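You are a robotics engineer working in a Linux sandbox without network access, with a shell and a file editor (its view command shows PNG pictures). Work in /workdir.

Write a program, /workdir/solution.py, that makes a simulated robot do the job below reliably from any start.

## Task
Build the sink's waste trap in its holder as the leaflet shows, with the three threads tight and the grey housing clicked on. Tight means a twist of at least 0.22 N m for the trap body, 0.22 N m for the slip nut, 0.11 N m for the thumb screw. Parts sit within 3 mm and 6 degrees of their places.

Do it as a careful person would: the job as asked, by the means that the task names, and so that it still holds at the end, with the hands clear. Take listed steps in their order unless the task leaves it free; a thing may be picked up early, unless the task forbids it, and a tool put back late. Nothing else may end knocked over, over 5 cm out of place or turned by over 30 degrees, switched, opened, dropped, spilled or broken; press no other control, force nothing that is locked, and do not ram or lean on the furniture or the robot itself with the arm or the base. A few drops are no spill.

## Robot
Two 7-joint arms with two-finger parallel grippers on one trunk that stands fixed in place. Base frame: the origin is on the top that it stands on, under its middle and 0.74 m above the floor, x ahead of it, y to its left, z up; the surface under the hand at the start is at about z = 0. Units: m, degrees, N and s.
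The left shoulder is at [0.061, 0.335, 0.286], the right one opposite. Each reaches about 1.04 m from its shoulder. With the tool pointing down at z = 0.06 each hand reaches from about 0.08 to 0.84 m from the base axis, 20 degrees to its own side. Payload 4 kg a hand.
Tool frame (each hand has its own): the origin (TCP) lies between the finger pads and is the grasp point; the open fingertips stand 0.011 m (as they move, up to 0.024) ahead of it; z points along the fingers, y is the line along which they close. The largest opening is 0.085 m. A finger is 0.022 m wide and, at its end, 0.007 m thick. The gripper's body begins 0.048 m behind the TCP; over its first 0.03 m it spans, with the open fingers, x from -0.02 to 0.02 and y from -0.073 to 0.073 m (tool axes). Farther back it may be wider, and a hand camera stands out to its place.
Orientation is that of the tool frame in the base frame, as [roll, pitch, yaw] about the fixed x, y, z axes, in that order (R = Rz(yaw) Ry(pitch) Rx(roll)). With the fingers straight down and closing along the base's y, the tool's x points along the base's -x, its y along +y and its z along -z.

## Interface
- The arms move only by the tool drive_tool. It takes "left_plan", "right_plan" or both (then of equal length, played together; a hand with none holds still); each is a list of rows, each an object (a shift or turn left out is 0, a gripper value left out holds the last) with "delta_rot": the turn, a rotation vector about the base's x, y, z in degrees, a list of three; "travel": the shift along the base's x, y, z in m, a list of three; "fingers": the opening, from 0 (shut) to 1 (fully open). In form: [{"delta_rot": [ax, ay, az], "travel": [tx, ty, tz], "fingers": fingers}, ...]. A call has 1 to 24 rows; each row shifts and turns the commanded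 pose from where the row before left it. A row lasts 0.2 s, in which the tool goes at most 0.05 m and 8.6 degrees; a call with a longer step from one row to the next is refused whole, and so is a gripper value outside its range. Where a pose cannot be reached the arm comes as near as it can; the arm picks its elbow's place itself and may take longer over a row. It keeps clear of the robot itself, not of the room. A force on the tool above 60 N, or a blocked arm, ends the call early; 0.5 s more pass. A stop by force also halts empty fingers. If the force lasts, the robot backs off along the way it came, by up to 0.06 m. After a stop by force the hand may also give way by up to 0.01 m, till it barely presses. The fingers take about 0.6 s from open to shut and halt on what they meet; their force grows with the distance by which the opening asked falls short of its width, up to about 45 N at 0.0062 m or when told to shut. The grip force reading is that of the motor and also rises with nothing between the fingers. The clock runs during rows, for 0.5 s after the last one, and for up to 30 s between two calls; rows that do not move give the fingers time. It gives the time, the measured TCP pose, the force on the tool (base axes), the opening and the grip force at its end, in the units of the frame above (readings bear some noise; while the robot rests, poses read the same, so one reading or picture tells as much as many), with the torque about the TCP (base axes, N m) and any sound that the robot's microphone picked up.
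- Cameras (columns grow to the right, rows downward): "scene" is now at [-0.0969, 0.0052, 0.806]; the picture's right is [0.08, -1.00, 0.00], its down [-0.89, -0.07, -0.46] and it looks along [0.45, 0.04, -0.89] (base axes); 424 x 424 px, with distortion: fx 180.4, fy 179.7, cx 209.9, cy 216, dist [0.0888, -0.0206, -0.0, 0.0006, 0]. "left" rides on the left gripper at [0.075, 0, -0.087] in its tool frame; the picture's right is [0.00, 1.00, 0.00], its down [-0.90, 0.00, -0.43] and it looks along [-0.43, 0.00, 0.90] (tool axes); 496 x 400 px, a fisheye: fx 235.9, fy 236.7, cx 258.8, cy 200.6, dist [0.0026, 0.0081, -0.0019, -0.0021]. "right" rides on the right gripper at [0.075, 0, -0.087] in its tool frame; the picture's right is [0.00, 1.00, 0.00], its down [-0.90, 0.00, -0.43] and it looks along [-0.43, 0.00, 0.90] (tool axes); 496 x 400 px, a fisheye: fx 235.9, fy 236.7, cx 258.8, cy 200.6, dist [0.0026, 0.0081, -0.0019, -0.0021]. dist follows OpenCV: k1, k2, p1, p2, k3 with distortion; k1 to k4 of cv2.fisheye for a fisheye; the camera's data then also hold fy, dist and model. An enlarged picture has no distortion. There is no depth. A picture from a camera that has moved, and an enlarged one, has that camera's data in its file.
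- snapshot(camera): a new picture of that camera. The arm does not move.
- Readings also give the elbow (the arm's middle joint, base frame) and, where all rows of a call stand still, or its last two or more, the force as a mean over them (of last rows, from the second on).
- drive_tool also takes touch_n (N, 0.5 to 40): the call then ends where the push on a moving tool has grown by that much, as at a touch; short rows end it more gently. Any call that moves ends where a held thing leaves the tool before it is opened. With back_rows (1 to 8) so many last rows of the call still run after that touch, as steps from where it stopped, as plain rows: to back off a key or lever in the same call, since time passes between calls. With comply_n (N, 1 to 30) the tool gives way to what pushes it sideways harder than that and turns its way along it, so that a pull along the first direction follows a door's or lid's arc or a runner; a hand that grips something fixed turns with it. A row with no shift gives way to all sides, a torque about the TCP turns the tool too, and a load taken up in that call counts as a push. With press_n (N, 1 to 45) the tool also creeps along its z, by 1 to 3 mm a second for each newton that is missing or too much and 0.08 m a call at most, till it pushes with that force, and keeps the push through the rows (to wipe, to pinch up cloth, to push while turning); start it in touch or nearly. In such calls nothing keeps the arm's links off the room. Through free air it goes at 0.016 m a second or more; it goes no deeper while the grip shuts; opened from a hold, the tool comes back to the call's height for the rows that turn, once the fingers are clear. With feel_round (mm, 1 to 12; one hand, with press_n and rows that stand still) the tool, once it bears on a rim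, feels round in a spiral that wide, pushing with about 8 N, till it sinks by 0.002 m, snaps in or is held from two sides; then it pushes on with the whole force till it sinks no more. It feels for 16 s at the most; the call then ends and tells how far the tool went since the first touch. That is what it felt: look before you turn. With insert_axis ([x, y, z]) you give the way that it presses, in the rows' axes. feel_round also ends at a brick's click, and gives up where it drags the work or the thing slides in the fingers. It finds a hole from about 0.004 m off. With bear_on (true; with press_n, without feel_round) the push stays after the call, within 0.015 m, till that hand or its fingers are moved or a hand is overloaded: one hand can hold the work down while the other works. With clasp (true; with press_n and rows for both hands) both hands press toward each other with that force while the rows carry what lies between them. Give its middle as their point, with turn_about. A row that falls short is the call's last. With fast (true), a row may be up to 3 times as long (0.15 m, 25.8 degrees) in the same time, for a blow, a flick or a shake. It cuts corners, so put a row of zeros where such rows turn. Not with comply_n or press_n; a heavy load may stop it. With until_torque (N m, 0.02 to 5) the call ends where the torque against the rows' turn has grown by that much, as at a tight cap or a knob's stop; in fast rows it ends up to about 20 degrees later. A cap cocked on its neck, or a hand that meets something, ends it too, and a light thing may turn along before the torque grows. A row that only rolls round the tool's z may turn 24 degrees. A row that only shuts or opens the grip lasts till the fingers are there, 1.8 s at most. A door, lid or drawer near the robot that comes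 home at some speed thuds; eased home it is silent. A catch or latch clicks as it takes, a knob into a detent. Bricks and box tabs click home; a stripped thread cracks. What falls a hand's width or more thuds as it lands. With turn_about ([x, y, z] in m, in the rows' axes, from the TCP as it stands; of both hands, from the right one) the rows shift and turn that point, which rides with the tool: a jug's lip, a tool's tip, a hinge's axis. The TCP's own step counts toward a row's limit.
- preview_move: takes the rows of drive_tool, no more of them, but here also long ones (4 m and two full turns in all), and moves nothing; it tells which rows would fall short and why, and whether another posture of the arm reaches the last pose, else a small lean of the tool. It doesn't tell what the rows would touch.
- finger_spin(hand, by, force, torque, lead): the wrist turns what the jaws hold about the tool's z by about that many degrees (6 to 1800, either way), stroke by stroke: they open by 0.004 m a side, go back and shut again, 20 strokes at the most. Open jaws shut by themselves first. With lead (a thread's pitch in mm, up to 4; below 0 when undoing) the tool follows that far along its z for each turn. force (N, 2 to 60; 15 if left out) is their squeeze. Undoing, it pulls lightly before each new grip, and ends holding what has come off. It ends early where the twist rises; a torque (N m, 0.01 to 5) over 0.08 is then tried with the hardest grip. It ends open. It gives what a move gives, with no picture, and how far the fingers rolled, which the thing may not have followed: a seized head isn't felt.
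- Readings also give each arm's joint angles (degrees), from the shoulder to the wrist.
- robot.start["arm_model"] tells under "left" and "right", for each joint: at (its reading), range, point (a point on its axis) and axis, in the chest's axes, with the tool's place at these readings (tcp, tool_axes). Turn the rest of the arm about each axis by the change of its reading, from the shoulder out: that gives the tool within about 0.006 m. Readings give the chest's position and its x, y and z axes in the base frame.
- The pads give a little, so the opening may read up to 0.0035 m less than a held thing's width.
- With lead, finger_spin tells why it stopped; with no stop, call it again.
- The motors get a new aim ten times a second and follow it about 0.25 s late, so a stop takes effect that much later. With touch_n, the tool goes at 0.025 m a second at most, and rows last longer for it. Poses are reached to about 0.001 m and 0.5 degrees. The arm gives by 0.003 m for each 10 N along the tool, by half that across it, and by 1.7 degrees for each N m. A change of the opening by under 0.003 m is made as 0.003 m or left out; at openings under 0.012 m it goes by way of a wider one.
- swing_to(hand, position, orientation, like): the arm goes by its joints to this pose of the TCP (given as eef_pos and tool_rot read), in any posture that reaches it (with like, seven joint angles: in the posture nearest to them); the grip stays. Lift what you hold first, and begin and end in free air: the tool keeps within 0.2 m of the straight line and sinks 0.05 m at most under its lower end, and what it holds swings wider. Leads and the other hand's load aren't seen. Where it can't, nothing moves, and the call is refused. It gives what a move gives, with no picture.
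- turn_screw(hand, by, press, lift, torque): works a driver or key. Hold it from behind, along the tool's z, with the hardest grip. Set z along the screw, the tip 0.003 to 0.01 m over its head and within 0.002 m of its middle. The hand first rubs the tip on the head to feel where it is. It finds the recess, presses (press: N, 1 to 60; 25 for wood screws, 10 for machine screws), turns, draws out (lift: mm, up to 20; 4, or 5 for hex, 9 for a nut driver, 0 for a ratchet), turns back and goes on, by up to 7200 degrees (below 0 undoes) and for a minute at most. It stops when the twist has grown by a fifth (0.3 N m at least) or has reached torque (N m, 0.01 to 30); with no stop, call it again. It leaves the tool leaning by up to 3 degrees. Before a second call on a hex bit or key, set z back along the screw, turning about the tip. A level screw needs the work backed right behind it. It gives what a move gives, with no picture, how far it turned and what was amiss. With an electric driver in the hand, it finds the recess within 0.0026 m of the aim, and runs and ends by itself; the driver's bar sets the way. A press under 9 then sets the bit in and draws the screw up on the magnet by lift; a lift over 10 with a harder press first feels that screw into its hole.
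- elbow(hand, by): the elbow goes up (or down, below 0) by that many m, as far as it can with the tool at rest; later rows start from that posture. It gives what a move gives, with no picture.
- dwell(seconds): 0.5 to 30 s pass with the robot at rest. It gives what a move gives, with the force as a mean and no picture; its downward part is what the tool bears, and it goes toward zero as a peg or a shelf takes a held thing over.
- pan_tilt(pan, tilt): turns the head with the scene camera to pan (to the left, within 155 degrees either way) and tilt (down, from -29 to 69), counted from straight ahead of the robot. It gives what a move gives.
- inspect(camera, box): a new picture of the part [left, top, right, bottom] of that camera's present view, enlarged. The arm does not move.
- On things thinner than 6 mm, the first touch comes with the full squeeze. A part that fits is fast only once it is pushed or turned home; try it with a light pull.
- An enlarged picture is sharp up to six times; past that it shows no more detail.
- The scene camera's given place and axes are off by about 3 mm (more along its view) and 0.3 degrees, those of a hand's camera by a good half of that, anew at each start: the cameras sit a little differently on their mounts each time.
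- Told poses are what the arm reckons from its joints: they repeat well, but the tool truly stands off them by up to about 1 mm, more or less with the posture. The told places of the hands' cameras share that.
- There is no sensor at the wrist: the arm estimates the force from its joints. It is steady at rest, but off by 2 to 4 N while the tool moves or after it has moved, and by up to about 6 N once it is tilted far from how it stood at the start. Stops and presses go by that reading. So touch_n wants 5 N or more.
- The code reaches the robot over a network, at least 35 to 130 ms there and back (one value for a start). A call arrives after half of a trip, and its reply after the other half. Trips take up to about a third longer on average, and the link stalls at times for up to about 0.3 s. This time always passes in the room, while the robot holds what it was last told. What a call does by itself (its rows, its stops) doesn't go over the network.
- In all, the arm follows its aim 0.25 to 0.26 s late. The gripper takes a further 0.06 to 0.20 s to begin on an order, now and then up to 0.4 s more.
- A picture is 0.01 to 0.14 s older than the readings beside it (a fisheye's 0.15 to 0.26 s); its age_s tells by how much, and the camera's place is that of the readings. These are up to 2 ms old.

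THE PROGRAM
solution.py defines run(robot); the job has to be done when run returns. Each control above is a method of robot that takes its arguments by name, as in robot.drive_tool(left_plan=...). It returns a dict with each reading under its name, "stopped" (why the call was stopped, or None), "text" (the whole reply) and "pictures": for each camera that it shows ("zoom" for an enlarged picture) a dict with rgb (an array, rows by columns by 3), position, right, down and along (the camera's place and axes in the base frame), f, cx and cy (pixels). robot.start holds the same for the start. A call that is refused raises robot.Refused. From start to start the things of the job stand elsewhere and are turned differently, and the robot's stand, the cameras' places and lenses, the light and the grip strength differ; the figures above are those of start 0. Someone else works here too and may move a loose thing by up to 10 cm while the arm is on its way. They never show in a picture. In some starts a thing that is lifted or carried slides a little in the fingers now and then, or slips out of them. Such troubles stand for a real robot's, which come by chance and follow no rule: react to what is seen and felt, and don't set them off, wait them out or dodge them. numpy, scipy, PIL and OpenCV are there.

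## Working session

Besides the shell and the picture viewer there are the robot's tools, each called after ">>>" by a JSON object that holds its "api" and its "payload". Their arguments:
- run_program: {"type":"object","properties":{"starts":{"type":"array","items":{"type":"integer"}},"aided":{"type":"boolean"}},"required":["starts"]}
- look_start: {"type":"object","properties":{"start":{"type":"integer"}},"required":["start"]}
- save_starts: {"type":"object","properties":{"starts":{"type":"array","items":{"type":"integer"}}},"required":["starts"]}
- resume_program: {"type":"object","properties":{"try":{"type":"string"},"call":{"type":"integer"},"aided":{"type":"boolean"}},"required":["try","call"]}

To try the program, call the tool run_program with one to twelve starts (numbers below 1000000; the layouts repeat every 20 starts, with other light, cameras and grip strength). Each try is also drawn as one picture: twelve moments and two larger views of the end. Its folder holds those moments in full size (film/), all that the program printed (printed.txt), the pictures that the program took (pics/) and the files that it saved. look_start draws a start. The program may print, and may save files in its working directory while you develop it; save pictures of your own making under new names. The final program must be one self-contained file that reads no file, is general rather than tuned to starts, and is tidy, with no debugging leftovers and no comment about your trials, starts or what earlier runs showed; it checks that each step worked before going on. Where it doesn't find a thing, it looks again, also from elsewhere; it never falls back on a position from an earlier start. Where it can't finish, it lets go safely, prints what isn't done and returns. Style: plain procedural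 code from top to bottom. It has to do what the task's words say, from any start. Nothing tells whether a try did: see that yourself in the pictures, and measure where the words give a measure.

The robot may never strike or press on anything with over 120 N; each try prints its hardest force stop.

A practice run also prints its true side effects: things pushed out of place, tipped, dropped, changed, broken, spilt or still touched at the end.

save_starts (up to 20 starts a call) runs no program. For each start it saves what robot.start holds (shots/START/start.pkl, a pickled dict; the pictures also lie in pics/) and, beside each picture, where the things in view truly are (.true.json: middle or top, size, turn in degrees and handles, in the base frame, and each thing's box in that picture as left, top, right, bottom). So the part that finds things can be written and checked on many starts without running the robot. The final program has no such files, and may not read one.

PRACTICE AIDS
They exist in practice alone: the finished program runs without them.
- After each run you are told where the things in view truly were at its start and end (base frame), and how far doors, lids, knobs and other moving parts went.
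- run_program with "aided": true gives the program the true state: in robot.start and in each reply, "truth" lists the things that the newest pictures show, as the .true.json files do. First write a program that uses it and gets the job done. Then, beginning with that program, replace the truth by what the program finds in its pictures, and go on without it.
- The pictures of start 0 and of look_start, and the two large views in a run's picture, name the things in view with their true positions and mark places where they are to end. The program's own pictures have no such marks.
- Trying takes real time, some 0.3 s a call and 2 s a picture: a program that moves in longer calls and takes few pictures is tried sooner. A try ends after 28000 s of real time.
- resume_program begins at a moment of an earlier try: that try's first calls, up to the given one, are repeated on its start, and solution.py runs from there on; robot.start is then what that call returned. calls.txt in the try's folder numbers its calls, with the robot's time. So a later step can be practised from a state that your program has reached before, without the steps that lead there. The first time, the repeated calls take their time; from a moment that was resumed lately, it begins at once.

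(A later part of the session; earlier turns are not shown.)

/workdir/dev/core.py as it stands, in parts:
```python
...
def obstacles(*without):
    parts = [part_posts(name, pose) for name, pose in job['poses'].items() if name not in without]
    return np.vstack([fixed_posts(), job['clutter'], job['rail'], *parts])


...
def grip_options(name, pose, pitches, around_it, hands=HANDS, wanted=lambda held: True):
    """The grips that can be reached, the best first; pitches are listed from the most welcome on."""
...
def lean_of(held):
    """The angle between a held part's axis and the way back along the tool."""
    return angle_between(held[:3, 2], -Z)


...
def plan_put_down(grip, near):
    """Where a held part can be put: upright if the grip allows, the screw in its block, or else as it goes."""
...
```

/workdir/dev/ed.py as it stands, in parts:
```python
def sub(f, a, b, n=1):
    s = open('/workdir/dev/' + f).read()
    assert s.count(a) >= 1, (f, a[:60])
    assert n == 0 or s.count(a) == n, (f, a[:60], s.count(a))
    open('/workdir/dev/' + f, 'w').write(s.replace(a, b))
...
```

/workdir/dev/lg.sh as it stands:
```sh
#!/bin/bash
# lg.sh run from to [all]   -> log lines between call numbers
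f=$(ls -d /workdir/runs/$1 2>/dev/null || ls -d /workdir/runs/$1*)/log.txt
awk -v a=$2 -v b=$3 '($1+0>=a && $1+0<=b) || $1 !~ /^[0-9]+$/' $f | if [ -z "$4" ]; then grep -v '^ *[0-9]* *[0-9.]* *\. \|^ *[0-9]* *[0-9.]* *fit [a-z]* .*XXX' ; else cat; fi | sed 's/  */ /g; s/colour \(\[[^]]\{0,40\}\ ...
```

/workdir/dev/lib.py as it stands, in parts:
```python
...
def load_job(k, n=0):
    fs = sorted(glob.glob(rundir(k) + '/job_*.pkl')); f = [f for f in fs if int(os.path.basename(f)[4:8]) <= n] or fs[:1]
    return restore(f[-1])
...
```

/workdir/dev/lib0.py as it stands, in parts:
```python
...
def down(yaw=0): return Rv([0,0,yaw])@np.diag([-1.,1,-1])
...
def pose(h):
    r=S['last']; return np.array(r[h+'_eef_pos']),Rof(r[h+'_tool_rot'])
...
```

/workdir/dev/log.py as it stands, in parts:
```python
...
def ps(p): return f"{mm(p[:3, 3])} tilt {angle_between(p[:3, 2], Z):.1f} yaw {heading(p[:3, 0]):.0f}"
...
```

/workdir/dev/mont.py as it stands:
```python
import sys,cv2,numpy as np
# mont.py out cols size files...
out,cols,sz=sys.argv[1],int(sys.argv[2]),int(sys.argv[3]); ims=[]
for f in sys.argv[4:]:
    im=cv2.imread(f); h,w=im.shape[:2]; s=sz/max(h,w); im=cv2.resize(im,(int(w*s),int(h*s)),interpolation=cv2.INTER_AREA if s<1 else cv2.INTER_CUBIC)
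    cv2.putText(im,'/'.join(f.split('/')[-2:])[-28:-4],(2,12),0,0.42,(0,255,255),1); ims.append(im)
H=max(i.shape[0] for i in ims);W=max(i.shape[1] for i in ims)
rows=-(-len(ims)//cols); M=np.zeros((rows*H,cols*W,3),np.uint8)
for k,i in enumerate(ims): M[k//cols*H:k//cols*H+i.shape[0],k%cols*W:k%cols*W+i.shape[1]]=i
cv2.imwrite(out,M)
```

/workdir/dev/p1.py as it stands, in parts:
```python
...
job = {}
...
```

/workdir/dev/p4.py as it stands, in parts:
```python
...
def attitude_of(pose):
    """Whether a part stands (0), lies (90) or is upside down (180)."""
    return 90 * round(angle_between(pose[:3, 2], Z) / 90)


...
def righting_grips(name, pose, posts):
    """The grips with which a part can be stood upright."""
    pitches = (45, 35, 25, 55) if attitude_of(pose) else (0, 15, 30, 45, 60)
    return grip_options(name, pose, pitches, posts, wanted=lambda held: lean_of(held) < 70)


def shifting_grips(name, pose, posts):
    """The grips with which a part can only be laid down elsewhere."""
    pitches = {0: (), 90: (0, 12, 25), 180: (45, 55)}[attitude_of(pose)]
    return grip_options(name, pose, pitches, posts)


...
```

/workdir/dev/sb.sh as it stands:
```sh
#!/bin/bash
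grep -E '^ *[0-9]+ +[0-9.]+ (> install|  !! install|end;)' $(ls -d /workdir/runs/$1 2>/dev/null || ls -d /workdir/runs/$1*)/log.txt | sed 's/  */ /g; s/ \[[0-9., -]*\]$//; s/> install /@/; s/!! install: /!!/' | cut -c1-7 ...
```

```bash
cd /workdir/dev; cat > x1.py <<'E'
exec(open('/workdir/dev/lib.py').read())
load_job('065_start120', 668)
for n, p in job['poses'].items(): print(n, ps(p))
name='housing'; pose=job['poses'][name]; posts=obstacles(name)
c=job['clutter']; near=np.hypot(*(c[:,:2]-pose[:2,3]).T)<0.13
print(np.round(c[near][np.argsort(c[near][:,0])][:12]*1000))
for pitch in (0,15,25,35,45,55):
    t=time.time(); g=grip_options(name,pose,(pitch,),posts)
    print(pitch,len(g),[(x['hand'],round(x['room']*1000,1),round(lean_of(x['held']))) for x in g[:4]], round(time.time()-t,1))
    if g: print('  put', plan_put_down(g[0], pose[:3,3])[0])
E
OMP_NUM_THREADS=1 python3 x1.py; cat p1.py | sed -n 1,330p
```

```text
holder [348.2 -50.0 0.0] tilt 0.0 yaw -0
block [289.2 264.2 -0.0] tilt 0.0 yaw 0
gasket [435.7 82.5 9.0] tilt 0.0 yaw 0
screw [242.4 -1.0 10.1] tilt 90.0 yaw 142
cup [348.2 -50.4 12.1] tilt 0.0 yaw 0
seal [348.2 -50.4 57.3] tilt 0.0 yaw 0
tube [348.4 -49.7 37.9] tilt 0.0 yaw 0
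body [348.5 -50.3 61.0] tilt 0.0 yaw -83
pipe [348.5 -51.1 97.0] tilt 0.0 yaw 0
washer [348.5 -51.1 143.0] tilt 0.0 yaw 0
nut [348.3 -50.1 128.3] tilt 0.0 yaw 0
strainer [430.0 -229.7 0.0] tilt 0.0 yaw 0
housing [431.9 -32.8 46.8] tilt 179.2 yaw 172
[[524. -28.   7.   0.  12.]
 [524. -19.   7.   0.  12.]
 [524. -36.   7.   0.  10.]
 [524. -10.   7.   0.  12.]
 [524.  -1.   7.   0.  12.]
 [524.  42.   7.   0.  15.]
 [524.  51.   7.   0.  17.]
 [524.  34.   7.   0.  15.]
 [524.  16.   7.   0.  15.]
 [524.   7.   7.   0.  15.]
 [524.  25.   7.   0.  15.]
 [524. -80.   7.   0.  10.]]
0 10 [('right', 2.6, 179), ('right', 2.4, 179), ('right', 8.2, 179), ('left', 3.5, 179)] 0.3
  put 0.025
15 12 [('right', 10.2, 164), ('right', 3.6, 165), ('right', 3.7, 164), ('right', 1.9, 164)] 0.3
  put 0.02051929964306779
25 21 [('left', 13.3, 155), ('right', 13.7, 154), ('right', 11.3, 154), ('left', 15.1, 155)] 0.4
  put -1.0
35 5 [('left', 7.3, 145), ('right', 7.2, 144), ('right', 2.2, 144), ('right', np.float64(3.3), 145)] 0.3
  put -0.03166120610522602
45 2 [('right', 2.5, 134), ('left', 1.7, 135)] 0.1
  put -0.0058924260485846945
55 0 [] 0.1
"""Builds the waste trap in its holder, in the order of the leaflet.

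Every part is a solid of revolution whose edges are fitted to the pictures: first in the
head camera, then from straight above in a hand camera, and again while it is held.
Lengths are in m and angles in degrees; the parts' profiles are in mm.
"""
import warnings
from contextlib import suppress

import cv2
import numpy as np
from scipy import ndimage
from scipy.spatial.transform import Rotation

HANDS = ('left', 'right')
SIDE = {'left': 1, 'right': -1}
X, Y, Z = np.eye(3)
MM = 0.001

job = {}
warnings.filterwarnings('ignore', message='Gimbal lock')


class Setback(Exception):
    """A move or a step did not come off."""


# ---------------------------------------------------------------- poses

def first(option):
    return option[0]


def turn(axis, degrees=1.0):
    return Rotation.from_rotvec(np.asarray(axis, float) * degrees, degrees=True).as_matrix()


def unit(v):
    return v / (np.linalg.norm(v, axis=-1, keepdims=True) + 1e-12)


def norm(v):
    return float(np.linalg.norm(v))


def wrap(angle, period=360.0):
    return (angle + period / 2) % period - period / 2


def heading(v):
    return float(np.degrees(np.arctan2(v[1], v[0])))


def angle_between(a, b):
    return float(np.degrees(np.arccos(np.clip(unit(a) @ unit(b), -1, 1))))


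def frame(position=(0, 0, 0), axes=np.eye(3)):
    pose = np.eye(4)
    pose[:3, :3], pose[:3, 3] = axes, position
    return pose


def apply(pose, points):
    return np.asarray(points) @ pose[:3, :3].T + pose[:3, 3]


def shifted(pose, shift):
    return frame(pose[:3, 3] + shift, pose[:3, :3])


def inverse(pose):
    return frame(-pose[:3, :3].T @ pose[:3, 3], pose[:3, :3].T)


def aligning(a, b):
    """The smallest turn that takes direction a to direction b."""
    return turn(unit(np.cross(a, b)), angle_between(a, b))


def downward(yaw, pitch=0.0):
    """Tool axes with the fingers down, leaning by pitch to the camera's side."""
    return turn(Z, yaw) @ turn(Y, -pitch) @ np.diag([-1.0, 1.0, -1.0])


# ---------------------------------------------------------------- the robot's body

UPPER_ARM, FOREARM, WRIST = 0.4208, 0.3143, 0.3096
JOINT_LIMITS = np.array([168, 120, 168, 143, 168, 112, 166])
CAMERA_MOUNT = np.array([0.075, 0.0, -0.087])


def shoulder(hand):
    return np.array([0.06, 0.33 * SIDE[hand], 0.2857])


def joint_signs(hand):
    s = SIDE[hand]
    return np.array([-s, 1, s, 1, s, 1, s])


def about_z(degrees):
    c, s = np.cos(np.radians(degrees)), np.sin(np.radians(degrees))
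    return np.array([[c, -s, 0], [s, c, 0], [0, 0, 1]])


def about_y(degrees):
    c, s = np.cos(np.radians(degrees)), np.sin(np.radians(degrees))
    return np.array([[c, 0, s], [0, 1, 0], [-s, 0, c]])


def forward(hand, joints):
    """Elbow, wrist and tool pose at these joint angles."""
    a = joints * joint_signs(hand)
    upper = about_z(a[0]) @ about_y(a[1]) @ about_z(a[2])
    lower = upper @ about_y(a[3])
    axes = lower @ about_z(a[4]) @ about_y(a[5]) @ about_z(a[6] + 180)
    elbow = shoulder(hand) + UPPER_ARM * upper[:, 2]
    wrist = elbow + FOREARM * lower[:, 2]
    return elbow, wrist, frame(wrist + WRIST * axes[:, 2], axes)


def ball_joint(axes):
    """Both sets of z-y-z angles that give these axes."""
    sweep = heading(axes[:, 2])
    bend = angle_between(axes[:, 2], Z)
    roll = heading((about_y(-bend) @ about_z(-sweep) @ axes)[:, 0])
    return np.array([sweep, bend, roll]), wrap(np.array([sweep + 180, -bend, roll + 180]))


def solve_arm(hand, pose, swivel=0.0, near=None):
    """Joint angles for a tool pose, the elbow swivelled from straight up; None if out of reach."""
    reach = pose[:3, 3] - WRIST * pose[:3, 2] - shoulder(hand)
    cosine = (reach @ reach - UPPER_ARM ** 2 - FOREARM ** 2) / (2 * UPPER_ARM * FOREARM)
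    if not -1 < cosine < 0.96:
        return None
    bend = np.degrees(np.arccos(cosine))
    lead = heading([UPPER_ARM + FOREARM * cosine, FOREARM * np.sqrt(1 - cosine ** 2)])
    upper = about_z(heading(reach)) @ about_y(angle_between(reach, Z) - lead)
    if swivel:
        upper = turn(unit(reach), swivel) @ upper
    rest = (upper @ about_y(bend)).T @ pose[:3, :3] @ about_z(180)
    near = np.zeros(7) if near is None else near
    options = [np.r_[a, bend, ball_joint(rest)[0]] * joint_signs(hand) for a in ball_joint(upper)]
    options = [q for q in options if (np.abs(q) < JOINT_LIMITS).all()]
    weights = np.array([0.5, 1, 2, 1, 2, 1, 0.5])
    return min(options, key=lambda q: weights @ np.abs(q - near), default=None)


def tip_reach(width):
    """How far the fingertips stand ahead of the TCP at this opening."""
    return 0.011 + 0.93 * (np.sqrt(0.05715 ** 2 - (width / 2 - 0.005) ** 2) - 0.043)


def gripper_balls(width):
    """The gripper with its cameras as balls (x, y, z, radius) in the tool's frame."""
    tip, half = tip_reach(width), width / 2
    balls = [(0, 0, -z, 0.039) for z in (0.125, 0.15, 0.175)]
    balls += [(0, y, -z, 0.021) for y in (-0.02, 0, 0.02) for z in (0.071, 0.09)]
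    balls += [(0.082, 0, -0.099, 0.019), (0.055, 0, -0.112, 0.010)]
    balls += [(-0.040, y, -z, 0.016) for y in (-0.007, 0.007) for z in (0.094, 0.11)]
    balls += [(0.062, y, -0.15, 0.021) for y in (-0.028, 0, 0.028)]
    for s in (-1, 1):
        for x in (-0.0075, 0, 0.0075):
            balls += [(x, s * (half + 0.004), tip - 0.004, 0.004)]
        for x in (-0.0045, 0.0045):
            balls += [(x, s * (half + 0.007), tip - z, 0.007) for z in (0.013, 0.023, 0.033)]
        knuckle = np.array([0, s * (half + 0.021), tip - 0.052, 0.013])
        hinge = np.array([0, s * 0.058, -0.068 - 0.2 * width, 0.013])
        balls += [knuckle + (hinge - knuckle) * k for k in (0, 0.33, 0.67, 1)]
        balls += [(0, s * (half + 0.006), tip - 0.048, 0.010)]
    return np.array(balls, float)


def placed(pose, balls):
    return np.c_[apply(pose, balls[:, :3]), balls[:, 3]]


def rod(a, b, radius):
    count = int(norm(np.subtract(b, a)) / (0.7 * radius)) + 2
    return np.c_[np.linspace(a, b, count), np.full(count, radius)]


def arm_balls(hand, joints):
    elbow, wrist, tool = forward(hand, joints)
    start = shoulder(hand) + 0.3 * (elbow - shoulder(hand))
    return np.vstack([rod(start, elbow, 0.062), rod(elbow, wrist, 0.055),
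                      rod(wrist, apply(tool, [0, 0, -0.2]), 0.045)])


def fixed_posts():
    """The arms' bases and the head's pole as upright cylinders (x, y, radius, bottom, top)."""
    posts = [(0.06, y, 0.048, 0, 0.34) for y in (0.33, -0.33)]
    posts += [(0, 0, 0.052, 0, 0.046), (0, 0, 0.04, 0, 0.15)]
    posts += [(0.061, y, 0.015, 0.089, 0.108) for y in (-0.016, 0, 0.016)]
    posts += [(x, 0, 0.031, 0.089, 0.108) for x in (0.04, -0.05, -0.09)]
    posts += [(0.025 - 0.2 * z, 0, 0.036, z - 0.05, z + 0.05) for z in np.arange(0.16, 0.7, 0.1)]
    return np.array(posts + [(-0.11, 0, 0.07, 0.7, 0.92)])


def gap_to_posts(balls, posts):
    low, high = balls[:, :3].min(0) - 0.1, balls[:, :3].max(0) + 0.1
    reach = posts[:, 2:3]
    near = ((posts[:, :2] + reach > low[:2]) & (posts[:, :2] - reach < high[:2])).all(1)
    posts = posts[near & (posts[:, 4] > low[2])]
    if not len(posts):
        return 0.04
    side = np.hypot(balls[:, :1] - posts[:, 0], balls[:, 1:2] - posts[:, 1]) - posts[:, 2]
    over = np.maximum(balls[:, 2:3] - posts[:, 4], posts[:, 3] - balls[:, 2:3])
    apart = np.hypot(np.maximum(side, 0), np.maximum(over, 0)) + np.minimum(np.maximum(side, over), 0)
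    return float((apart - balls[:, 3:4]).min())


def gap_to_balls(a, b):
    return float((np.linalg.norm(a[:, None, :3] - b[:, :3], axis=2) - a[:, 3:4] - b[:, 3]).min())


def other(hand):
    return HANDS[hand == 'left']


def body_balls(hand):
    """One arm with its gripper as it stands."""
    return np.vstack([arm_balls(hand, joints_of(hand)),
                      placed(tool_of(hand), gripper_balls(width_of(hand)))])


def arm_gap(hand, joints, tool_balls, posts, idle):
    """The room that a posture leaves to the things, the table, the idle arm and its own upper arm."""
    arm = arm_balls(hand, joints)
    elbow, _, tool = forward(hand, joints)
    ends = placed(tool, tool_balls)
    own = SIDE[hand] * posts[:, 1] == 0.33
    bulky = np.vstack([arm, ends[tool_balls[:, 2] < -0.06]])
    return min(gap_to_posts(ends, posts), gap_to_posts(arm, posts[~own]) - 0.005,
               gap_to_posts(arm[len(arm) // 2:], posts[own]) - 0.005,
               gap_to_balls(bulky, idle) - 0.02, (bulky[:, 2] - bulky[:, 3]).min(),
               gap_to_balls(ends, rod(shoulder(hand), elbow, 0.06)) - 0.005)


# ---------------------------------------------------------------- readings and moves

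def act(name, **arguments):
    try:
        reply = getattr(job['robot'], name)(**arguments)
    except job['robot'].Refused as reason:
        raise Setback(f'{name} was refused: {reason}')
    job['now'] = {**job['now'], **reply}
    return reply


def tool_of(hand):
    now = job['now']
    axes = Rotation.from_euler('xyz', now[hand + '_tool_rot'], degrees=True).as_matrix()
    return frame(now[hand + '_eef_pos'], axes)


def joints_of(hand):
    return np.array(job['now'][hand + '_joint angles'], float)


def width_of(hand):
    return job['now'][hand + '_gripper_width']


def force_on(hand):
    return np.array(job['now'][hand + '_wrist_force'])


def drive(hand, rows, **options):
    return act('drive_tool', **{hand + '_plan': rows}, **options)


def move(hand, pose, step=0.03, rest=0, **options):
    """Goes to a pose in a straight line; gives the reason if it was stopped."""
    now = tool_of(hand)
    shift = pose[:3, 3] - now[:3, 3]
    twist = Rotation.from_matrix(pose[:3, :3] @ now[:3, :3].T).as_rotvec(degrees=True)
    count = int(max(norm(shift) / step, norm(twist) / 7)) + 1
    rows = [{'travel': (shift / count).tolist(), 'delta_rot': (twist / count).tolist()}] * count
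    rows += [{'travel': [0, 0, 0]}] * rest
    for k in range(0, len(rows), 24):
        stopped = drive(hand, rows[k:k + 24], **options)['stopped']
        if stopped:
            return stopped
    return None


def settle(hand, pose, within=0.35 * MM, step=0.02):
    """Goes to a pose in free air and corrects until the reading agrees."""
    free = force_on(hand)
    for _ in range(5):
        now = tool_of(hand)
        error = pose[:3, 3] - now[:3, 3]
        if norm(error * [1, 1, 0.5]) < within and norm(pose[:3, :3] - now[:3, :3]) < 0.01:
            return
        aim = shifted(pose, -0.3 * error) if norm(error) < 1.5 * MM else pose
        stopped = move(hand, aim, step, rest=3)
        if stopped:
            raise Setback(f'the hand was stopped: {stopped}')
        if norm(force_on(hand) - free) > 7 and norm(force_on(hand)) > norm(free):
            break
    if norm(pose[:3, 3] - tool_of(hand)[:3, 3]) > 3 * MM:
        raise Setback('the hand did not get to its place')


def set_fingers(hand, width):
    drive(hand, [{'fingers': float(np.clip(width / 0.085, 0, 1))}])


def swing(hand, joints, pose=None):
    """Goes to a posture by the joints; gives whether the robot took the order."""
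    pose = forward(hand, joints)[2] if pose is None else pose
    angles = Rotation.from_matrix(pose[:3, :3]).as_euler('xyz', degrees=True)
    try:
        reply = act('swing_to', hand=hand, position=pose[:3, 3].tolist(),
                    orientation=angles.tolist(), like=joints.tolist())
    except Setback:
        return False
    if reply['stopped']:
        raise Setback(f"the arm was stopped: {reply['stopped']}")
    return True
```

```bash
cd /workdir/dev; cat ed.py; python3 - <<'E'
exec(open('/workdir/dev/ed.py').read())
sub('p4.py', '''    """The grips with which a part can be stood upright."""
    pitches = (45, 35, 25, 55) if attitude_of(pose) else (0, 15, 30, 45, 60)
    return grip_options(name, pose, pitches, posts, wanted=lambda held: lean_of(held) < 70)
''', '''    """The grips with which a part can be stood upright, or laid on its side if it is upside down."""
    if attitude_of(pose) == 180:
        return grip_options(name, pose, (45, 55), posts)
    pitches = (45, 35, 25, 55) if attitude_of(pose) else (0, 15, 30, 45, 60)
    return grip_options(name, pose, pitches, posts, wanted=lambda held: lean_of(held) < 70)
''')
sub('p4.py', '''    pitches = {0: (), 90: (0, 12, 25), 180: (45, 55)}[attitude_of(pose)]
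''', '''    pitches = {0: (), 90: (0, 12, 25), 180: (0, 15)}[attitude_of(pose)]
''')
E
./sb.sh 065_start122; W=210 ./lg.sh 065_start122 715 800 all | cut -c1-230
```

```text
def sub(f, a, b, n=1):
    s = open('/workdir/dev/' + f).read()
    assert s.count(a) >= 1, (f, a[:60])
    assert n == 0 or s.count(a) == n, (f, a[:60], s.count(a))
    open('/workdir/dev/' + f, 'w').write(s.replace(a, b))
def cut(f, start, end, new):
    s = open('/workdir/dev/' + f).read()
    assert s.count(start) == 1, (f, start, s.count(start))
    i = s.index(start); k = s.index(end, i + len(start)) if end else len(s)
    open('/workdir/dev/' + f, 'w').write(s[:i] + new + s[k:])
57@cup;74 !!injected drop;77@cup;193@seal;223@tube;247@body;302 !!injected drop;305@body;323 !!something is in the way of the fingers;325@body;422@pipe;449@washer;477@nut;495 !!injected drop;498@nut;566@housing;584 !!injected drop;587@housing;660@gasket;692@strainer;708 !!injected drop;711@strainer;748@screw;776 !!something is in the way under the screw;778@screw;790 !!something is in the way under the screw;792@screw;792 !!there is no room to put the screw down;792@screw;792 !!there is no room to put the screw down;792@screw;792 !!there is no room to put the screw down;792@screw;792 !!there is no room to put the screw down;792@screw;792 !!there is no room to put the screw down;792@screw;792 !!there is no room to put the screw down;795 end; real 1538 cpu 222;
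 715 1642.3 . inspec - {'camera': 'left', 'box': [149, 0, 368, 219]}
 715 1642.3 found strainer [460.4 180.0 0.0] tilt 0.0 yaw 0
 715 1642.3 missing []
 715 1642.3 > study strainer 
 716 1645.5 . swing_ l -> [535.3 180.3 152.6] F[-0.9 0.4 1.9] w77.1 j7 140
 717 1646.7 . drive_ l 3r -> [535.3 180.3 153.0] F[-0.9 0.4 1.9] w77.1 j7 140
 718 1646.7 . inspec - {'camera': 'left', 'box': [198, 35, 317, 153]}
 719 1648.2 . swing_ l -> [455.7 180.3 153.4] F[-0.4 -0.2 1. ] w77.1 j7 132
 720 1649.4 . drive_ l 3r -> [455.9 180.3 153.1] F[-0.4 -0.3 0.9] w77.1 j7 132
 721 1649.4 . inspec - {'camera': 'left', 'box': [203, 115, 312, 224]}
 721 1649.4 fit2 strainer q=0.71 [460.3 179.9 -0.2] tilt 0.8 yaw -0 | TRUE [460.0 180.0 6.0] tilt 0 yaw 11.0 z [0.0 12.0] err [0.2 -0.1 -0.2]
 721 1649.4 fit2 strainer q=0.72 [460.3 179.9 -0.2] tilt 0.8 yaw 3 | TRUE [460.0 180.0 6.0] tilt 0 yaw 11.0 z [0.0 12.0] err [0.2 -0.1 -0.2]
 721 1649.4 fit2 strainer q=0.72 [460.3 179.9 -0.2] tilt 0.9 yaw -11 | TRUE [460.0 180.0 6.0] tilt 0 yaw 11.0 z [0.0 12.0] err [0.2 -0.1 -0.2]
 721 1649.4 fit2 strainer q=0.72 [460.3 179.9 -0.2] tilt 0.9 yaw -9 | TRUE [460.0 180.0 6.0] tilt 0 yaw 11.0 z [0.0 12.0] err [0.2 -0.1 -0.2]
 721 1649.4 > pick_up strainer left lean 1 w 58.8 room 25.0
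 722 1660.0 . drive_ l 1r f=76.8 -> [455.9 180.3 153.1] F[-0.3 -0.1 1.1] w77.1 j7 132 cpu 9.8
 723 1662.8 . swing_ l -> [460.7 179.3 96.9] F[-1.4 0.7 0.6] w77.1 j7 144
 724 1663.9 . drive_ l 3r -> [460.5 179.5 96.7] F[-1.5 0.6 0.7] w77.1 j7 144
 724 1663.9 > look_at left strainer
 725 1663.9 . inspec - {'camera': 'left', 'box': [203, 132, 312, 241]}
 725 1663.9 fit1 strainer q=0.83 [460.1 180.1 -0.2] tilt 0.9 yaw -9 | TRUE [460.0 180.0 6.0] tilt 0 yaw 11.0 z [0.0 12.0] err [-0.0 0.1 -0.2]
 725 1663.9 < look_at [460.1 180.1 -0.2] tilt 0.9 yaw -9 
 726 1667.8 . drive_ l 15r {'touch_n': 10} -> [460.3 179.9 25.1] F[-1.5 -0.2 2.5] w77.1 j7 142
 727 1668.8 . drive_ l 2r {'touch_n': 7} -> [460.7 179.8 22.2] F[-1.8 -0.5 2.5] w77.1 j7 143
 728 1669.9 . drive_ l 1r f=48.8 -> [460.1 180.0 22.3] F[-2. -0.9 2.7] w58.3 j7 143
 729 1670.9 . drive_ l 2r -> [459.9 180.3 32.6] F[-1.1 0.2 -1. ] w58.3 j7 143
 730 1672.8 . drive_ l 7r -> [460.0 180.0 81.3] F[-0.7 -0.5 -1. ] w58.3 j7 144
 730 1672.8 > set_in strainer left lean 1 w 58.8 room 25.0
 730 1672.8 > line_up strainer left lean 1 w 58.8 room 25.0
 731 1674.1 . swing_ l -> [461.1 181.5 140.1] F[-0.7 -0.7 -1.7] w58.3 j7 145
 732 1676.5 . swing_ l -> [348.6 -50.6 299.9] F[-0.2 0.9 -0.8] w58.3 j7 113
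 733 1677.5 . swing_ l -> [348.3 -50.6 268.8] F[-0.9 0. 1.7] w58.3 j7 113
 734 1678.6 . drive_ l 3r -> [348.2 -50.8 269.3] F[-1. -0.1 1.6] w58.3 j7 113
 735 1678.6 . inspec - {'camera': 'left', 'box': [177, 158, 335, 315]}
 735 1678.6 held strainer q=0.85 [348.2 -51.4 247.2] tilt 1.3 yaw -9 moved [0.4 -0.5 0.5] | TRUE [348.0 -51.0 253.0] tilt 1 yaw 12.0 z [246.0 260.0] err [0.2 -0.3 0.3]
 736 1680.3 . drive_ l 1r {'touch_n': 8} -> [348.1 -50.1 268.9] F[-0.9 0. 1. ] w58.3 j7 112
 737 1681.4 . drive_ l 3r {'touch_n': 8} -> [348.4 -51.3 256.7] F[-0.9 0.8 2.2] w58.3 j7 112
 738 1682.6 . drive_ l 3r -> [348.5 -51.4 256.9] F[-0.9 0.8 2.1] w58.3 j7 112
 739 1682.6 . inspec - {'camera': 'left', 'box': [193, 165, 319, 290]}
 739 1682.6 held strainer q=0.85 [348.3 -51.4 234.8] tilt 0.2 yaw -9 moved [-0.3 0.0 -0.1] | TRUE [349.0 -51.0 241.0] tilt 0 yaw 12.0 z [234.0 247.0] err [-0.7 -0.4 -0.2]
 740 1685.4 . drive_ l 6r -> [348.1 -50.5 247.8] F[0.3 0. 1.7] w58.3 j7 112
 741 1686.8 . drive_ l 4r -> [348.1 -50.6 247.9] F[-0.2 0. 0.8] w58.3 j7 112
 742 1688.1 . drive_ l 4r -> [348.0 -50.6 247.9] F[-0.3 -0.2 0.7] w58.3 j7 112
 743 1689.5 . drive_ l 4r -> [348.1 -51.7 248.9] F[-0.2 0.5 0.2] w58.3 j7 112
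 744 1690.8 . drive_ l 4r -> [348.5 -50.8 248.2] F[-0.4 -0.4 0. ] w58.3 j7 112
 744 1690.8 > lower strainer left lean 1 w 58.8 room 25.0 
 745 1693.0 . drive_ l 8r {'touch_n': 6} -> [348.8 -51.1 238.9] F[-0.5 -0.4 2.3] w58.3 j7 112 STOP r8 the force on the tool changed by as much as was asked; the commanded pose now lies on the row's line, as far
 745 1693.0 < lower 216.7 
 745 1693.0 > let_go left 
 746 1694.0 . drive_ l 1r f=76.8 -> [348.8 -51.0 238.7] F[-0.3 -0.6 1.3] w77.1 j7 112
 747 1696.1 . drive_ l 8r -> [348.3 -50.6 289.0] F[-0.8 0.1 -0.7] w77.1 j7 112
 747 1696.1 > look_in_trap left strainer
 748 1696.1 . inspec - {'camera': 'left', 'box': [206, 153, 305, 252]}
 748 1696.1 fit1 strainer q=0.85 [348.6 -50.8 212.9] tilt 0.0 yaw 0 | TRUE [349.0 -50.0 219.0] tilt 0 yaw 13.0 z [213.0 225.0] err [-0.4 -0.8 -0.0]
 748 1696.1 < look_in_trap [348.6 -50.8 212.9] tilt 0.0 yaw 0 
 748 1696.1 > install screw
 748 1696.1 > regrip screw
 748 1696.1 > pick_up screw right lean 55 w 20.2 room 15.8
 749 1699.0 . drive_ r 1r f=38.2 -> [157.5 -694.0 308.6] F[-0.1 0.1 -0.5] w38.3 j7 1 cpu 1.6
 750 1702.6 . swing_ l -> [479.7 413.6 302.4] F[-0.7 -0.8 1. ] w77.1 j7 56
 751 1706.3 . swing_ l -> [157.5 694.0 309.4] F[-0.2 -0.8 1. ] w77.1 j7 1
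 752 1710.2 . swing_ r -> [586.4 -364.5 305.1] F[-1.5 -1.9 -0.2] w38.3 j7 10
 753 1714.0 . swing_ r -> [337.0 278.9 320.1] F[ 1.9 -1.6 0.8] w38.3 j7 18
 754 1716.7 . swing_ r -> [336.4 278.7 99.2] F[ 1.2 -1.2 1.3] w38.3 j7 55
 755 1717.8 . drive_ r 3r -> [336.4 278.8 99.3] F[ 1.2 -1.2 1.3] w38.3 j7 55
 755 1717.8 > look_at right screw
 756 1717.8 . inspec - {'camera': 'right', 'box': [220, 155, 303, 238]}
 756 1717.8 fit1 screw q=0.68 [353.6 344.0 10.1] tilt 90.0 yaw -105 | TRUE [348.0 325.0 10.0] tilt 90 yaw 74.0 z [0.0 20.0] err [0.2 -0.8 0.1]
 756 1717.8 < look_at [353.6 344.0 10.1] tilt 90.0 yaw -105 
 757 1721.8 . drive_ r 15r {'touch_n': 10} -> [341.1 300.0 33.3] F[ 0.8 -2.2 2.4] w38.3 j7 56
 758 1723.3 . drive_ r 4r -> [342.1 299.9 32.0] F[ 0.6 -2.4 2. ] w38.3 j7 56
 759 1724.6 . drive_ r 4r -> [341.9 300.5 31.4] F[ 1.1 -2.3 0.5] w38.3 j7 57
 760 1725.6 . drive_ r 2r {'touch_n': 7} -> [341.2 300.8 28.2] F[ 0.4 -2.7 1.6] w38.3 j7 57
 761 1726.8 . drive_ r 1r f=10.2 -> [341.2 301.1 28.4] F[ 0.4 -2.4 1.3] w20.0 j7 57
 762 1727.6 . drive_ r 1r -> [341.2 301.2 34.1] F[ 1.3 -2.4 -0.4] w20.0 j7 56
 763 1729.5 . drive_ r 7r -> [336.8 284.8 86.6] F[ 1.2 -1.8 -0.4] w20.0 j7 54
 763 1729.5 > put_down right
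 764 1738.7 . swing_ r -> [305.7 255.0 140.6] F[ 0.8 -2.1 0.2] w20.0 j7 -58
 765 1739.6 . swing_ r -> [305.6 255.2 101.1] F[ 0.1 -2.5 1.7] w20.0 j7 -55
 766 1740.8 . drive_ r 3r -> [305.3 255.1 100.8] F[ 0.5 -1.8 1.6] w20.0 j7 -55
 766 1740.8 > look_at right block
 767 1740.8 . inspec - {'camera': 'right', 'box': [207, 68, 324, 185]}
 767 1740.8 fit1 block q=0.68 [289.9 263.2 -0.0] tilt 0.0 yaw 0 | TRUE [288.0 265.0 11.0] tilt 0 yaw -90.0 z [0.0 22.0] err [1.9 -1.8 -0.0]
 767 1740.8 < look_at [289.9 263.2 -0.0] tilt 0.0 yaw 0 
 768 1740.8 . inspec - {'camera': 'right', 'box': [206, 153, 324, 271]}
 768 1740.8 held screw q=0.71 [288.8 263.8 55.7] tilt 1.0 yaw 150 moved [-0.3 0.1 -0.5] | TRUE [289.0 265.0 77.0] tilt 0 yaw -28.0 z [56.0 97.0] err [-0.5 -1.1 -0.8]
 769 1743.6 . drive_ r 7r -> [306.5 254.9 70.2] F[ 0.7 -2.1 2.1] w20.0 j7 -53
 770 1745.0 . drive_ r 4r -> [307.7 254.0 71.3] F[ 0.8 -2. 0.3] w20.0 j7 -53
 771 1746.3 . drive_ r 4r -> [306.8 253.6 71.2] F[ 0.9 -1.2 0.9] w20.0 j7 -54
 772 1747.7 . drive_ r 4r -> [306.8 254.6 70.0] F[ 0.5 -0.8 1.5] w20.0 j7 -53
 773 1749.0 . drive_ r 4r -> [306.9 254.7 71.1] F[ 0.7 -1.2 0.5] w20.0 j7 -53
 774 1750.7 . drive_ r 12r {'touch_n': 6} -> [308.0 254.0 66.2] F[ 1.3 -1.4 2. ] w20.0 j7 -53 STOP r6 the force on the tool changed by as much as was asked; the commanded pose now lies on the row's line, as far
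 775 1767.9 . drive_ r 3r {'press_n': 8, 'feel_round': 4, 'insert_axis': [0, 0, -1]} -> [303.9 251.4 63.0] F[ 1.3 -3.4 8.9] w19.7 j7 -52 M[0.18, 0.2, -0.43] ['the right tool went since the first touch: [-0.0039
 776 1769.4 . drive_ r 8r {'touch_n': 6} -> [304.1 251.0 62.6] F[ 1. -1.5 1.6] w19.7 j7 -52 STOP r5 the force on the tool changed by as much as was asked; the commanded pose now lies on the row's line, as far a
 776 1769.4 !! put_down: something is in the way under the screw 
 776 1769.4 !! regrip: something is in the way under the screw 
 776 1769.4 !! install: something is in the way under the screw 
 776 1769.4 > withdraw 
 777 1770.3 . drive_ r 2r -> [303.0 249.4 75.3] F[ 1.4 -2.4 0.1] w19.7 j7 -54
 778 1772.1 . drive_ r 6r -> [323.9 240.3 116.5] F[-0.1 -1.2 0.8] w19.7 j7 -56
 778 1772.1 > install screw
 778 1772.1 > put_down right
 779 1773.3 . swing_ r -> [306.9 254.0 100.2] F[ 1.5 -2.3 1.2] w19.7 j7 -55
 780 1774.4 . drive_ r 3r -> [307.3 254.0 100.5] F[ 1.5 -2.5 1. ] w19.7 j7 -55
 780 1774.4 > look_at right block
 781 1774.4 . inspec - {'camera': 'right', 'box': [207, 67, 325, 185]}
 781 1774.4 fit1 block q=0.69 [290.8 256.0 0.0] tilt 0.0 yaw 2 | TRUE [289.0 257.0 11.0] tilt 0 yaw -89.0 z [0.0 22.0] err [1.8 -1.0 0.0]
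 781 1774.4 < look_at [290.8 256.0 0.0] tilt 0.0 yaw 2 
 782 1774.4 . inspec - {'camera': 'right', 'box': [207, 152, 324, 270]}
 782 1774.4 held screw q=0.74 [300.2 258.0 60.8] tilt 17.1 yaw 150 moved [10.1 -5.2 5.0] | TRUE [295.0 261.0 80.0] tilt 16 yaw -19.0 z [57.0 103.0] err [-0.2 -0.2 0.3]
 783 1777.7 . drive_ r 8r -> [308.3 246.4 61.3] F[ 1.6 -2.1 1.8] w19.7 j7 -51
 784 1779.0 . drive_ r 4r -> [306.9 246.5 62.6] F[ 2.9 -2.3 0.8] w19.7 j7 -50
 785 1780.4 . drive_ r 4r -> [308.0 247.6 61.7] F[ 1.5 -4.1 4.8] w19.7 j7 -50
 786 1781.7 . drive_ r 4r -> [308.0 246.3 62.0] F[ 0.7 -2.1 2.8] w19.7 j7 -50
 787 1783.1 . drive_ r 4r -> [308.2 246.5 61.5] F[ 0. -2.7 3. ] w19.7 j7 -50
 788 1784.4 . drive_ r 12r {'touch_n': 6} -> [308.6 246.4 60.4] F[ 0.4 -1.3 1.2] w19.7 j7 -50 STOP r4 the force on the tool changed by as much as was asked; the commanded pose now lies on the row's line, as far
 789 1790.2 . drive_ r 3r {'press_n': 8, 'feel_round': 4, 'insert_axis': [0, 0, -1]} -> [302.9 248.2 52.8] F[ 1.2 -1.7 1.3] w19.7 j7 -50 STOP r3 it sank and bears again, or is held from two sides; the commanded
 790 1791.7 . drive_ r 8r {'touch_n': 6} -> [302.6 249.2 51.6] F[ 0.9 -1.1 1.5] w19.7 j7 -50 STOP r4 the force on the tool changed by as much as was asked; the commanded pose now lies on the row's line, as far 
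 790 1791.7 !! put_down: something is in the way under the screw 
 790 1791.7 !! install: something is in the way under the screw 
 790 1791.7 > withdraw 
 791 1792.7 . drive_ r 2r -> [303.0 248.0 66.5] F[ 0.2 -1.5 -1.1] w19.7 j7 -51
 792 1794.4 . drive_ r 6r -> [324.8 237.4 105.3] F[ 0.9 -1.2 1.6] w19.7 j7 -54
 792 1794.4 > install screw
 792 1794.4 > put_down right
 792 1794.4 !! put_down: there is no room to put the screw down 
 792 1794.4 !! install: there is no room to put the screw down 
 792 1794.4 > withdraw 
 792 1794.4 > install screw
 792 1794.4 > put_down right
 792 1794.4 !! put_down: there is no room to put the screw down 
 792 1794.4 !! install: there is no room to put the screw down 
 792 1794.4 > withdraw 
 792 1794.4 > install screw
 792 1794.4 > put_down right
 792 1794.4 !! put_down: there is no room to put the screw down 
 792 1794.4 !! install: there is no room to put the screw down 
 792 1794.4 > withdraw 
 792 1794.4 > install screw
 792 1794.4 > put_down right
 792 1794.4 !! put_down: there is no room to put the screw down 
 792 1794.4 !! install: there is no room to put the screw down 
 792 1794.4 > withdraw 
 792 1794.4 > install screw
 792 1794.4 > put_down right
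 792 1794.4 !! put_down: there is no room to put the screw down 
 792 1794.4 !! install: there is no room to put the screw down 
 792 1794.4 > withdraw 
 792 1794.4 > install screw
 792 1794.4 > put_down right
 792 1794.4 !! put_down: there is no room to put the screw down 
 792 1794.4 !! install: there is no room to put the screw down 
 792 1794.4 > withdraw 
 792 1794.4 > leave_off 
 792 1794.4 > put_down right
 792 1794.4 !! put_down: there is no room to put the screw down 
 792 1794.4 !! leave_off: there is no room to put the screw down 
 792 1794.4 > withdraw 
 792 1794.4 > leave_off 
 792 1794.4 > put_down right
 792 1794.4 !! put_down: there is no room to put the screw down 
 792 1794.4 !! leave_off: there is no room to put the screw down 
 792 1794.4 > withdraw 
 792 1794.4 > leave_off 
 792 1794.4 > put_down right
 792 1794.4 !! put_down: there is no room to put the screw down 
 792 1794.4 !! leave_off: there is no room to put the screw down 
 792 1794.4 > withdraw 
 792 1794.4 > leave_off 
 792 1794.4 > put_down right
 792 1794.4 !! put_down: there is no room to put the screw down 
 792 1794.4 !! leave_off: there is no room to put the screw down 
 792 1794.4 > withdraw 
 792 1794.4 > leave_off 
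 792 1794.4 > put_down right
 792 1794.4 !! put_down: there is no room to put the screw down 
 792 1794.4 !! leave_off: there is no room to put the screw down 
 792 1794.4 > withdraw 
 792 1794.4 > leave_off 
 792 1794.4 > put_down right
 792 1794.4 !! put_down: there is no room to put the screw down 
 792 1794.4 !! leave_off: there is no room to put the screw down 
 792 1794.4 > withdraw 
 792 1794.4 > leave_off 
 792 1794.4 > put_down right
 792 1794.4 !! put_down: there is no room to put the screw down 
 792 1794.4 !! leave_off: there is no room to put the screw down 
 792 1794.4 > withdraw 
 792 1794.4 > leave_off 
 792 1794.4 > put_down right
 792 1794.4 !! put_down: there is no room to put the screw down 
 792 1794.4 !! leave_off: there is no room to put the screw down 
 792 1794.4 > withdraw 
 793 1797.7 . drive_ r 22r {'touch_n': 6} -> [324.8 237.2 50.9] F[ 0.3 -1.1 2.1] w19.7 j7 -52 STOP r13 the force on the tool changed by as much as was asked; the commanded pose now lies on the row's line, as fa
 793 1797.7 > let_go right
 794 1798.7 . drive_ r 1r f=38.2 -> [325.2 237.9 52.3] F[ 1.2 -1.6 -0.2] w38.3 j7 -52
 795 1801.2 . drive_ r 10r -> [362.0 217.0 113.2] F[ 0.5 -0.6 0. ] w38.9 j7 -57
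 795 1801.2 end; real 1538 cpu 222
```

```bash
cd /workdir/runs/065_start122; ls v07[6-8]*.jpg; python3 /workdir/dev/mont.py /tmp/m.png 4 420 v0767_block.jpg v0768_held_screw.jpg v0781_block.jpg v0782_held_screw.jpg; cd ..; grep -h -E 'fit1 block|held screw' 06[015]_*/log.txt | sed 's/  */ /g' | sed 's/| TRUE.*tilt \([0-9]*\) yaw.*err/T\1 err/' | cut -c1-140 | grep -A1 'fit1 block' | grep -v '^--' | head -70
```

```text
v0767_block.jpg
v0768_held_screw.jpg
v0781_block.jpg
v0782_held_screw.jpg
 466 1102.5 fit1 block q=0.66 [288.0 463.5 0.0] tilt 0.0 yaw 0 T0 err [0.0 -1.5 0.0]
 467 1102.5 held screw q=0.81 [287.2 462.8 56.0] tilt 0.3 yaw 60 moved [0.1 -0.7 0.0] T0 err [0.1 -1.2 0.5]
 523 1237.8 fit1 block q=0.66 [288.1 264.9 -0.0] tilt 0.0 yaw -0 T0 err [0.1 -0.1 -0.0]
 524 1237.8 held screw q=0.78 [288.2 262.9 56.0] tilt 0.2 yaw 150 moved [0.5 0.8 0.0] T1 err [0.2 0.9 -0.5]
 629 1433.7 fit1 block q=0.72 [286.5 264.8 0.0] tilt 0.0 yaw -1 T0 err [-1.5 -0.2 0.0]
 630 1433.7 held screw q=0.80 [288.2 264.9 55.7] tilt 2.5 yaw 60 moved [1.2 1.8 -0.1] T3 err [-0.7 1.0 0.2]
 488 1100.2 fit1 block q=0.84 [289.2 265.1 0.0] tilt 0.0 yaw -1 T0 err [1.2 0.1 0.0]
 489 1100.2 held screw q=0.82 [290.3 262.4 55.7] tilt 0.2 yaw 30 moved [0.9 0.1 0.0] T0 err [1.2 0.4 -0.8]
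 473 1075.9 fit1 block q=0.74 [286.2 264.7 0.0] tilt 0.0 yaw 1 T0 err [-1.8 -0.3 0.0]
 474 1075.9 held screw q=0.70 [286.9 265.1 56.7] tilt 2.1 yaw 150 moved [-1.4 -0.5 1.1] T0 err [-2.8 0.2 0.2]
 480 1111.4 fit1 block q=0.86 [287.9 166.6 0.0] tilt 0.0 yaw 0 T0 err [-0.1 1.6 0.0]
 481 1111.4 held screw q=0.75 [287.7 165.2 55.5] tilt 0.6 yaw -120 moved [-0.0 -0.4 -0.1] T1 err [-0.3 0.4 0.0]
 481 1109.8 fit1 block q=0.75 [287.7 164.9 -0.0] tilt 0.0 yaw -0 T0 err [-0.3 -0.1 -0.0]
 482 1109.8 held screw q=0.77 [288.9 165.7 56.3] tilt 0.2 yaw 60 moved [-0.5 0.0 0.8] T0 err [-0.1 -0.2 0.8]
 559 1362.5 fit1 block q=0.70 [288.9 163.8 0.0] tilt 0.0 yaw 0 T0 err [0.9 -1.2 0.0]
 560 1362.5 held screw q=0.70 [287.4 166.6 55.8] tilt 0.7 yaw 150 moved [-1.2 0.7 -0.0] T1 err [-1.8 0.6 -0.7]
 569 1391.0 fit1 block q=0.68 [278.7 172.1 0.0] tilt 0.0 yaw 1 T0 err [0.7 -0.9 0.0]
 570 1391.0 held screw q=0.76 [280.5 170.2 59.3] tilt 21.0 yaw 151 moved [-8.8 6.2 3.4] T21 err [-1.5 0.0 -0.6]
 881 2104.2 fit1 block q=0.70 [286.7 463.9 0.0] tilt 0.0 yaw -1 T0 err [-1.3 -1.1 0.0]
 882 2104.2 held screw q=0.78 [286.6 466.3 55.4] tilt 1.4 yaw 60 moved [-0.8 0.5 -0.5] T0 err [-0.2 -0.3 -0.1]
 767 1740.8 fit1 block q=0.68 [289.9 263.2 -0.0] tilt 0.0 yaw 0 T0 err [1.9 -1.8 -0.0]
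 768 1740.8 held screw q=0.71 [288.8 263.8 55.7] tilt 1.0 yaw 150 moved [-0.3 0.1 -0.5] T0 err [-0.5 -1.1 -0.8]
 781 1774.4 fit1 block q=0.69 [290.8 256.0 0.0] tilt 0.0 yaw 2 T0 err [1.8 -1.0 0.0]
 782 1774.4 held screw q=0.74 [300.2 258.0 60.8] tilt 17.1 yaw 150 moved [10.1 -5.2 5.0] T16 err [-0.2 -0.2 0.3]
 795 1883.4 fit1 block q=0.64 [287.3 263.3 -0.0] tilt 0.0 yaw 0 T0 err [-0.7 -1.7 -0.0]
 796 1883.4 held screw q=0.80 [285.1 264.1 56.5] tilt 1.3 yaw 90 moved [-1.4 0.3 0.9] T1 err [-0.3 -0.1 -0.0]
1072 2735.3 fit1 block q=0.70 [187.5 416.9 -1.2] tilt 7.7 yaw -3 T0 err [-0.4 0.5 -1.3]
1073 2735.3 held screw q=0.79 [183.6 422.6 49.7] tilt 1.1 yaw 120 moved [-3.3 4.7 -5.1] T1 err [-0.3 -0.8 -0.8]
 692 1554.5 fit1 block q=0.70 [287.8 266.0 0.0] tilt 0.0 yaw 0 T0 err [-0.2 1.0 0.0]
 693 1554.5 held screw q=0.79 [287.7 266.3 55.3] tilt 0.3 yaw 90 moved [0.1 0.9 -0.8] T0 err [-0.2 0.3 -0.2]
 914 2190.0 fit1 block q=0.79 [287.5 264.8 0.0] tilt 0.0 yaw 0 T0 err [-0.5 -0.2 0.0]
 915 2190.0 held screw q=0.83 [288.7 265.0 55.8] tilt 0.4 yaw 60 moved [-0.1 -0.2 0.0] T0 err [-0.4 -0.9 0.3]
```

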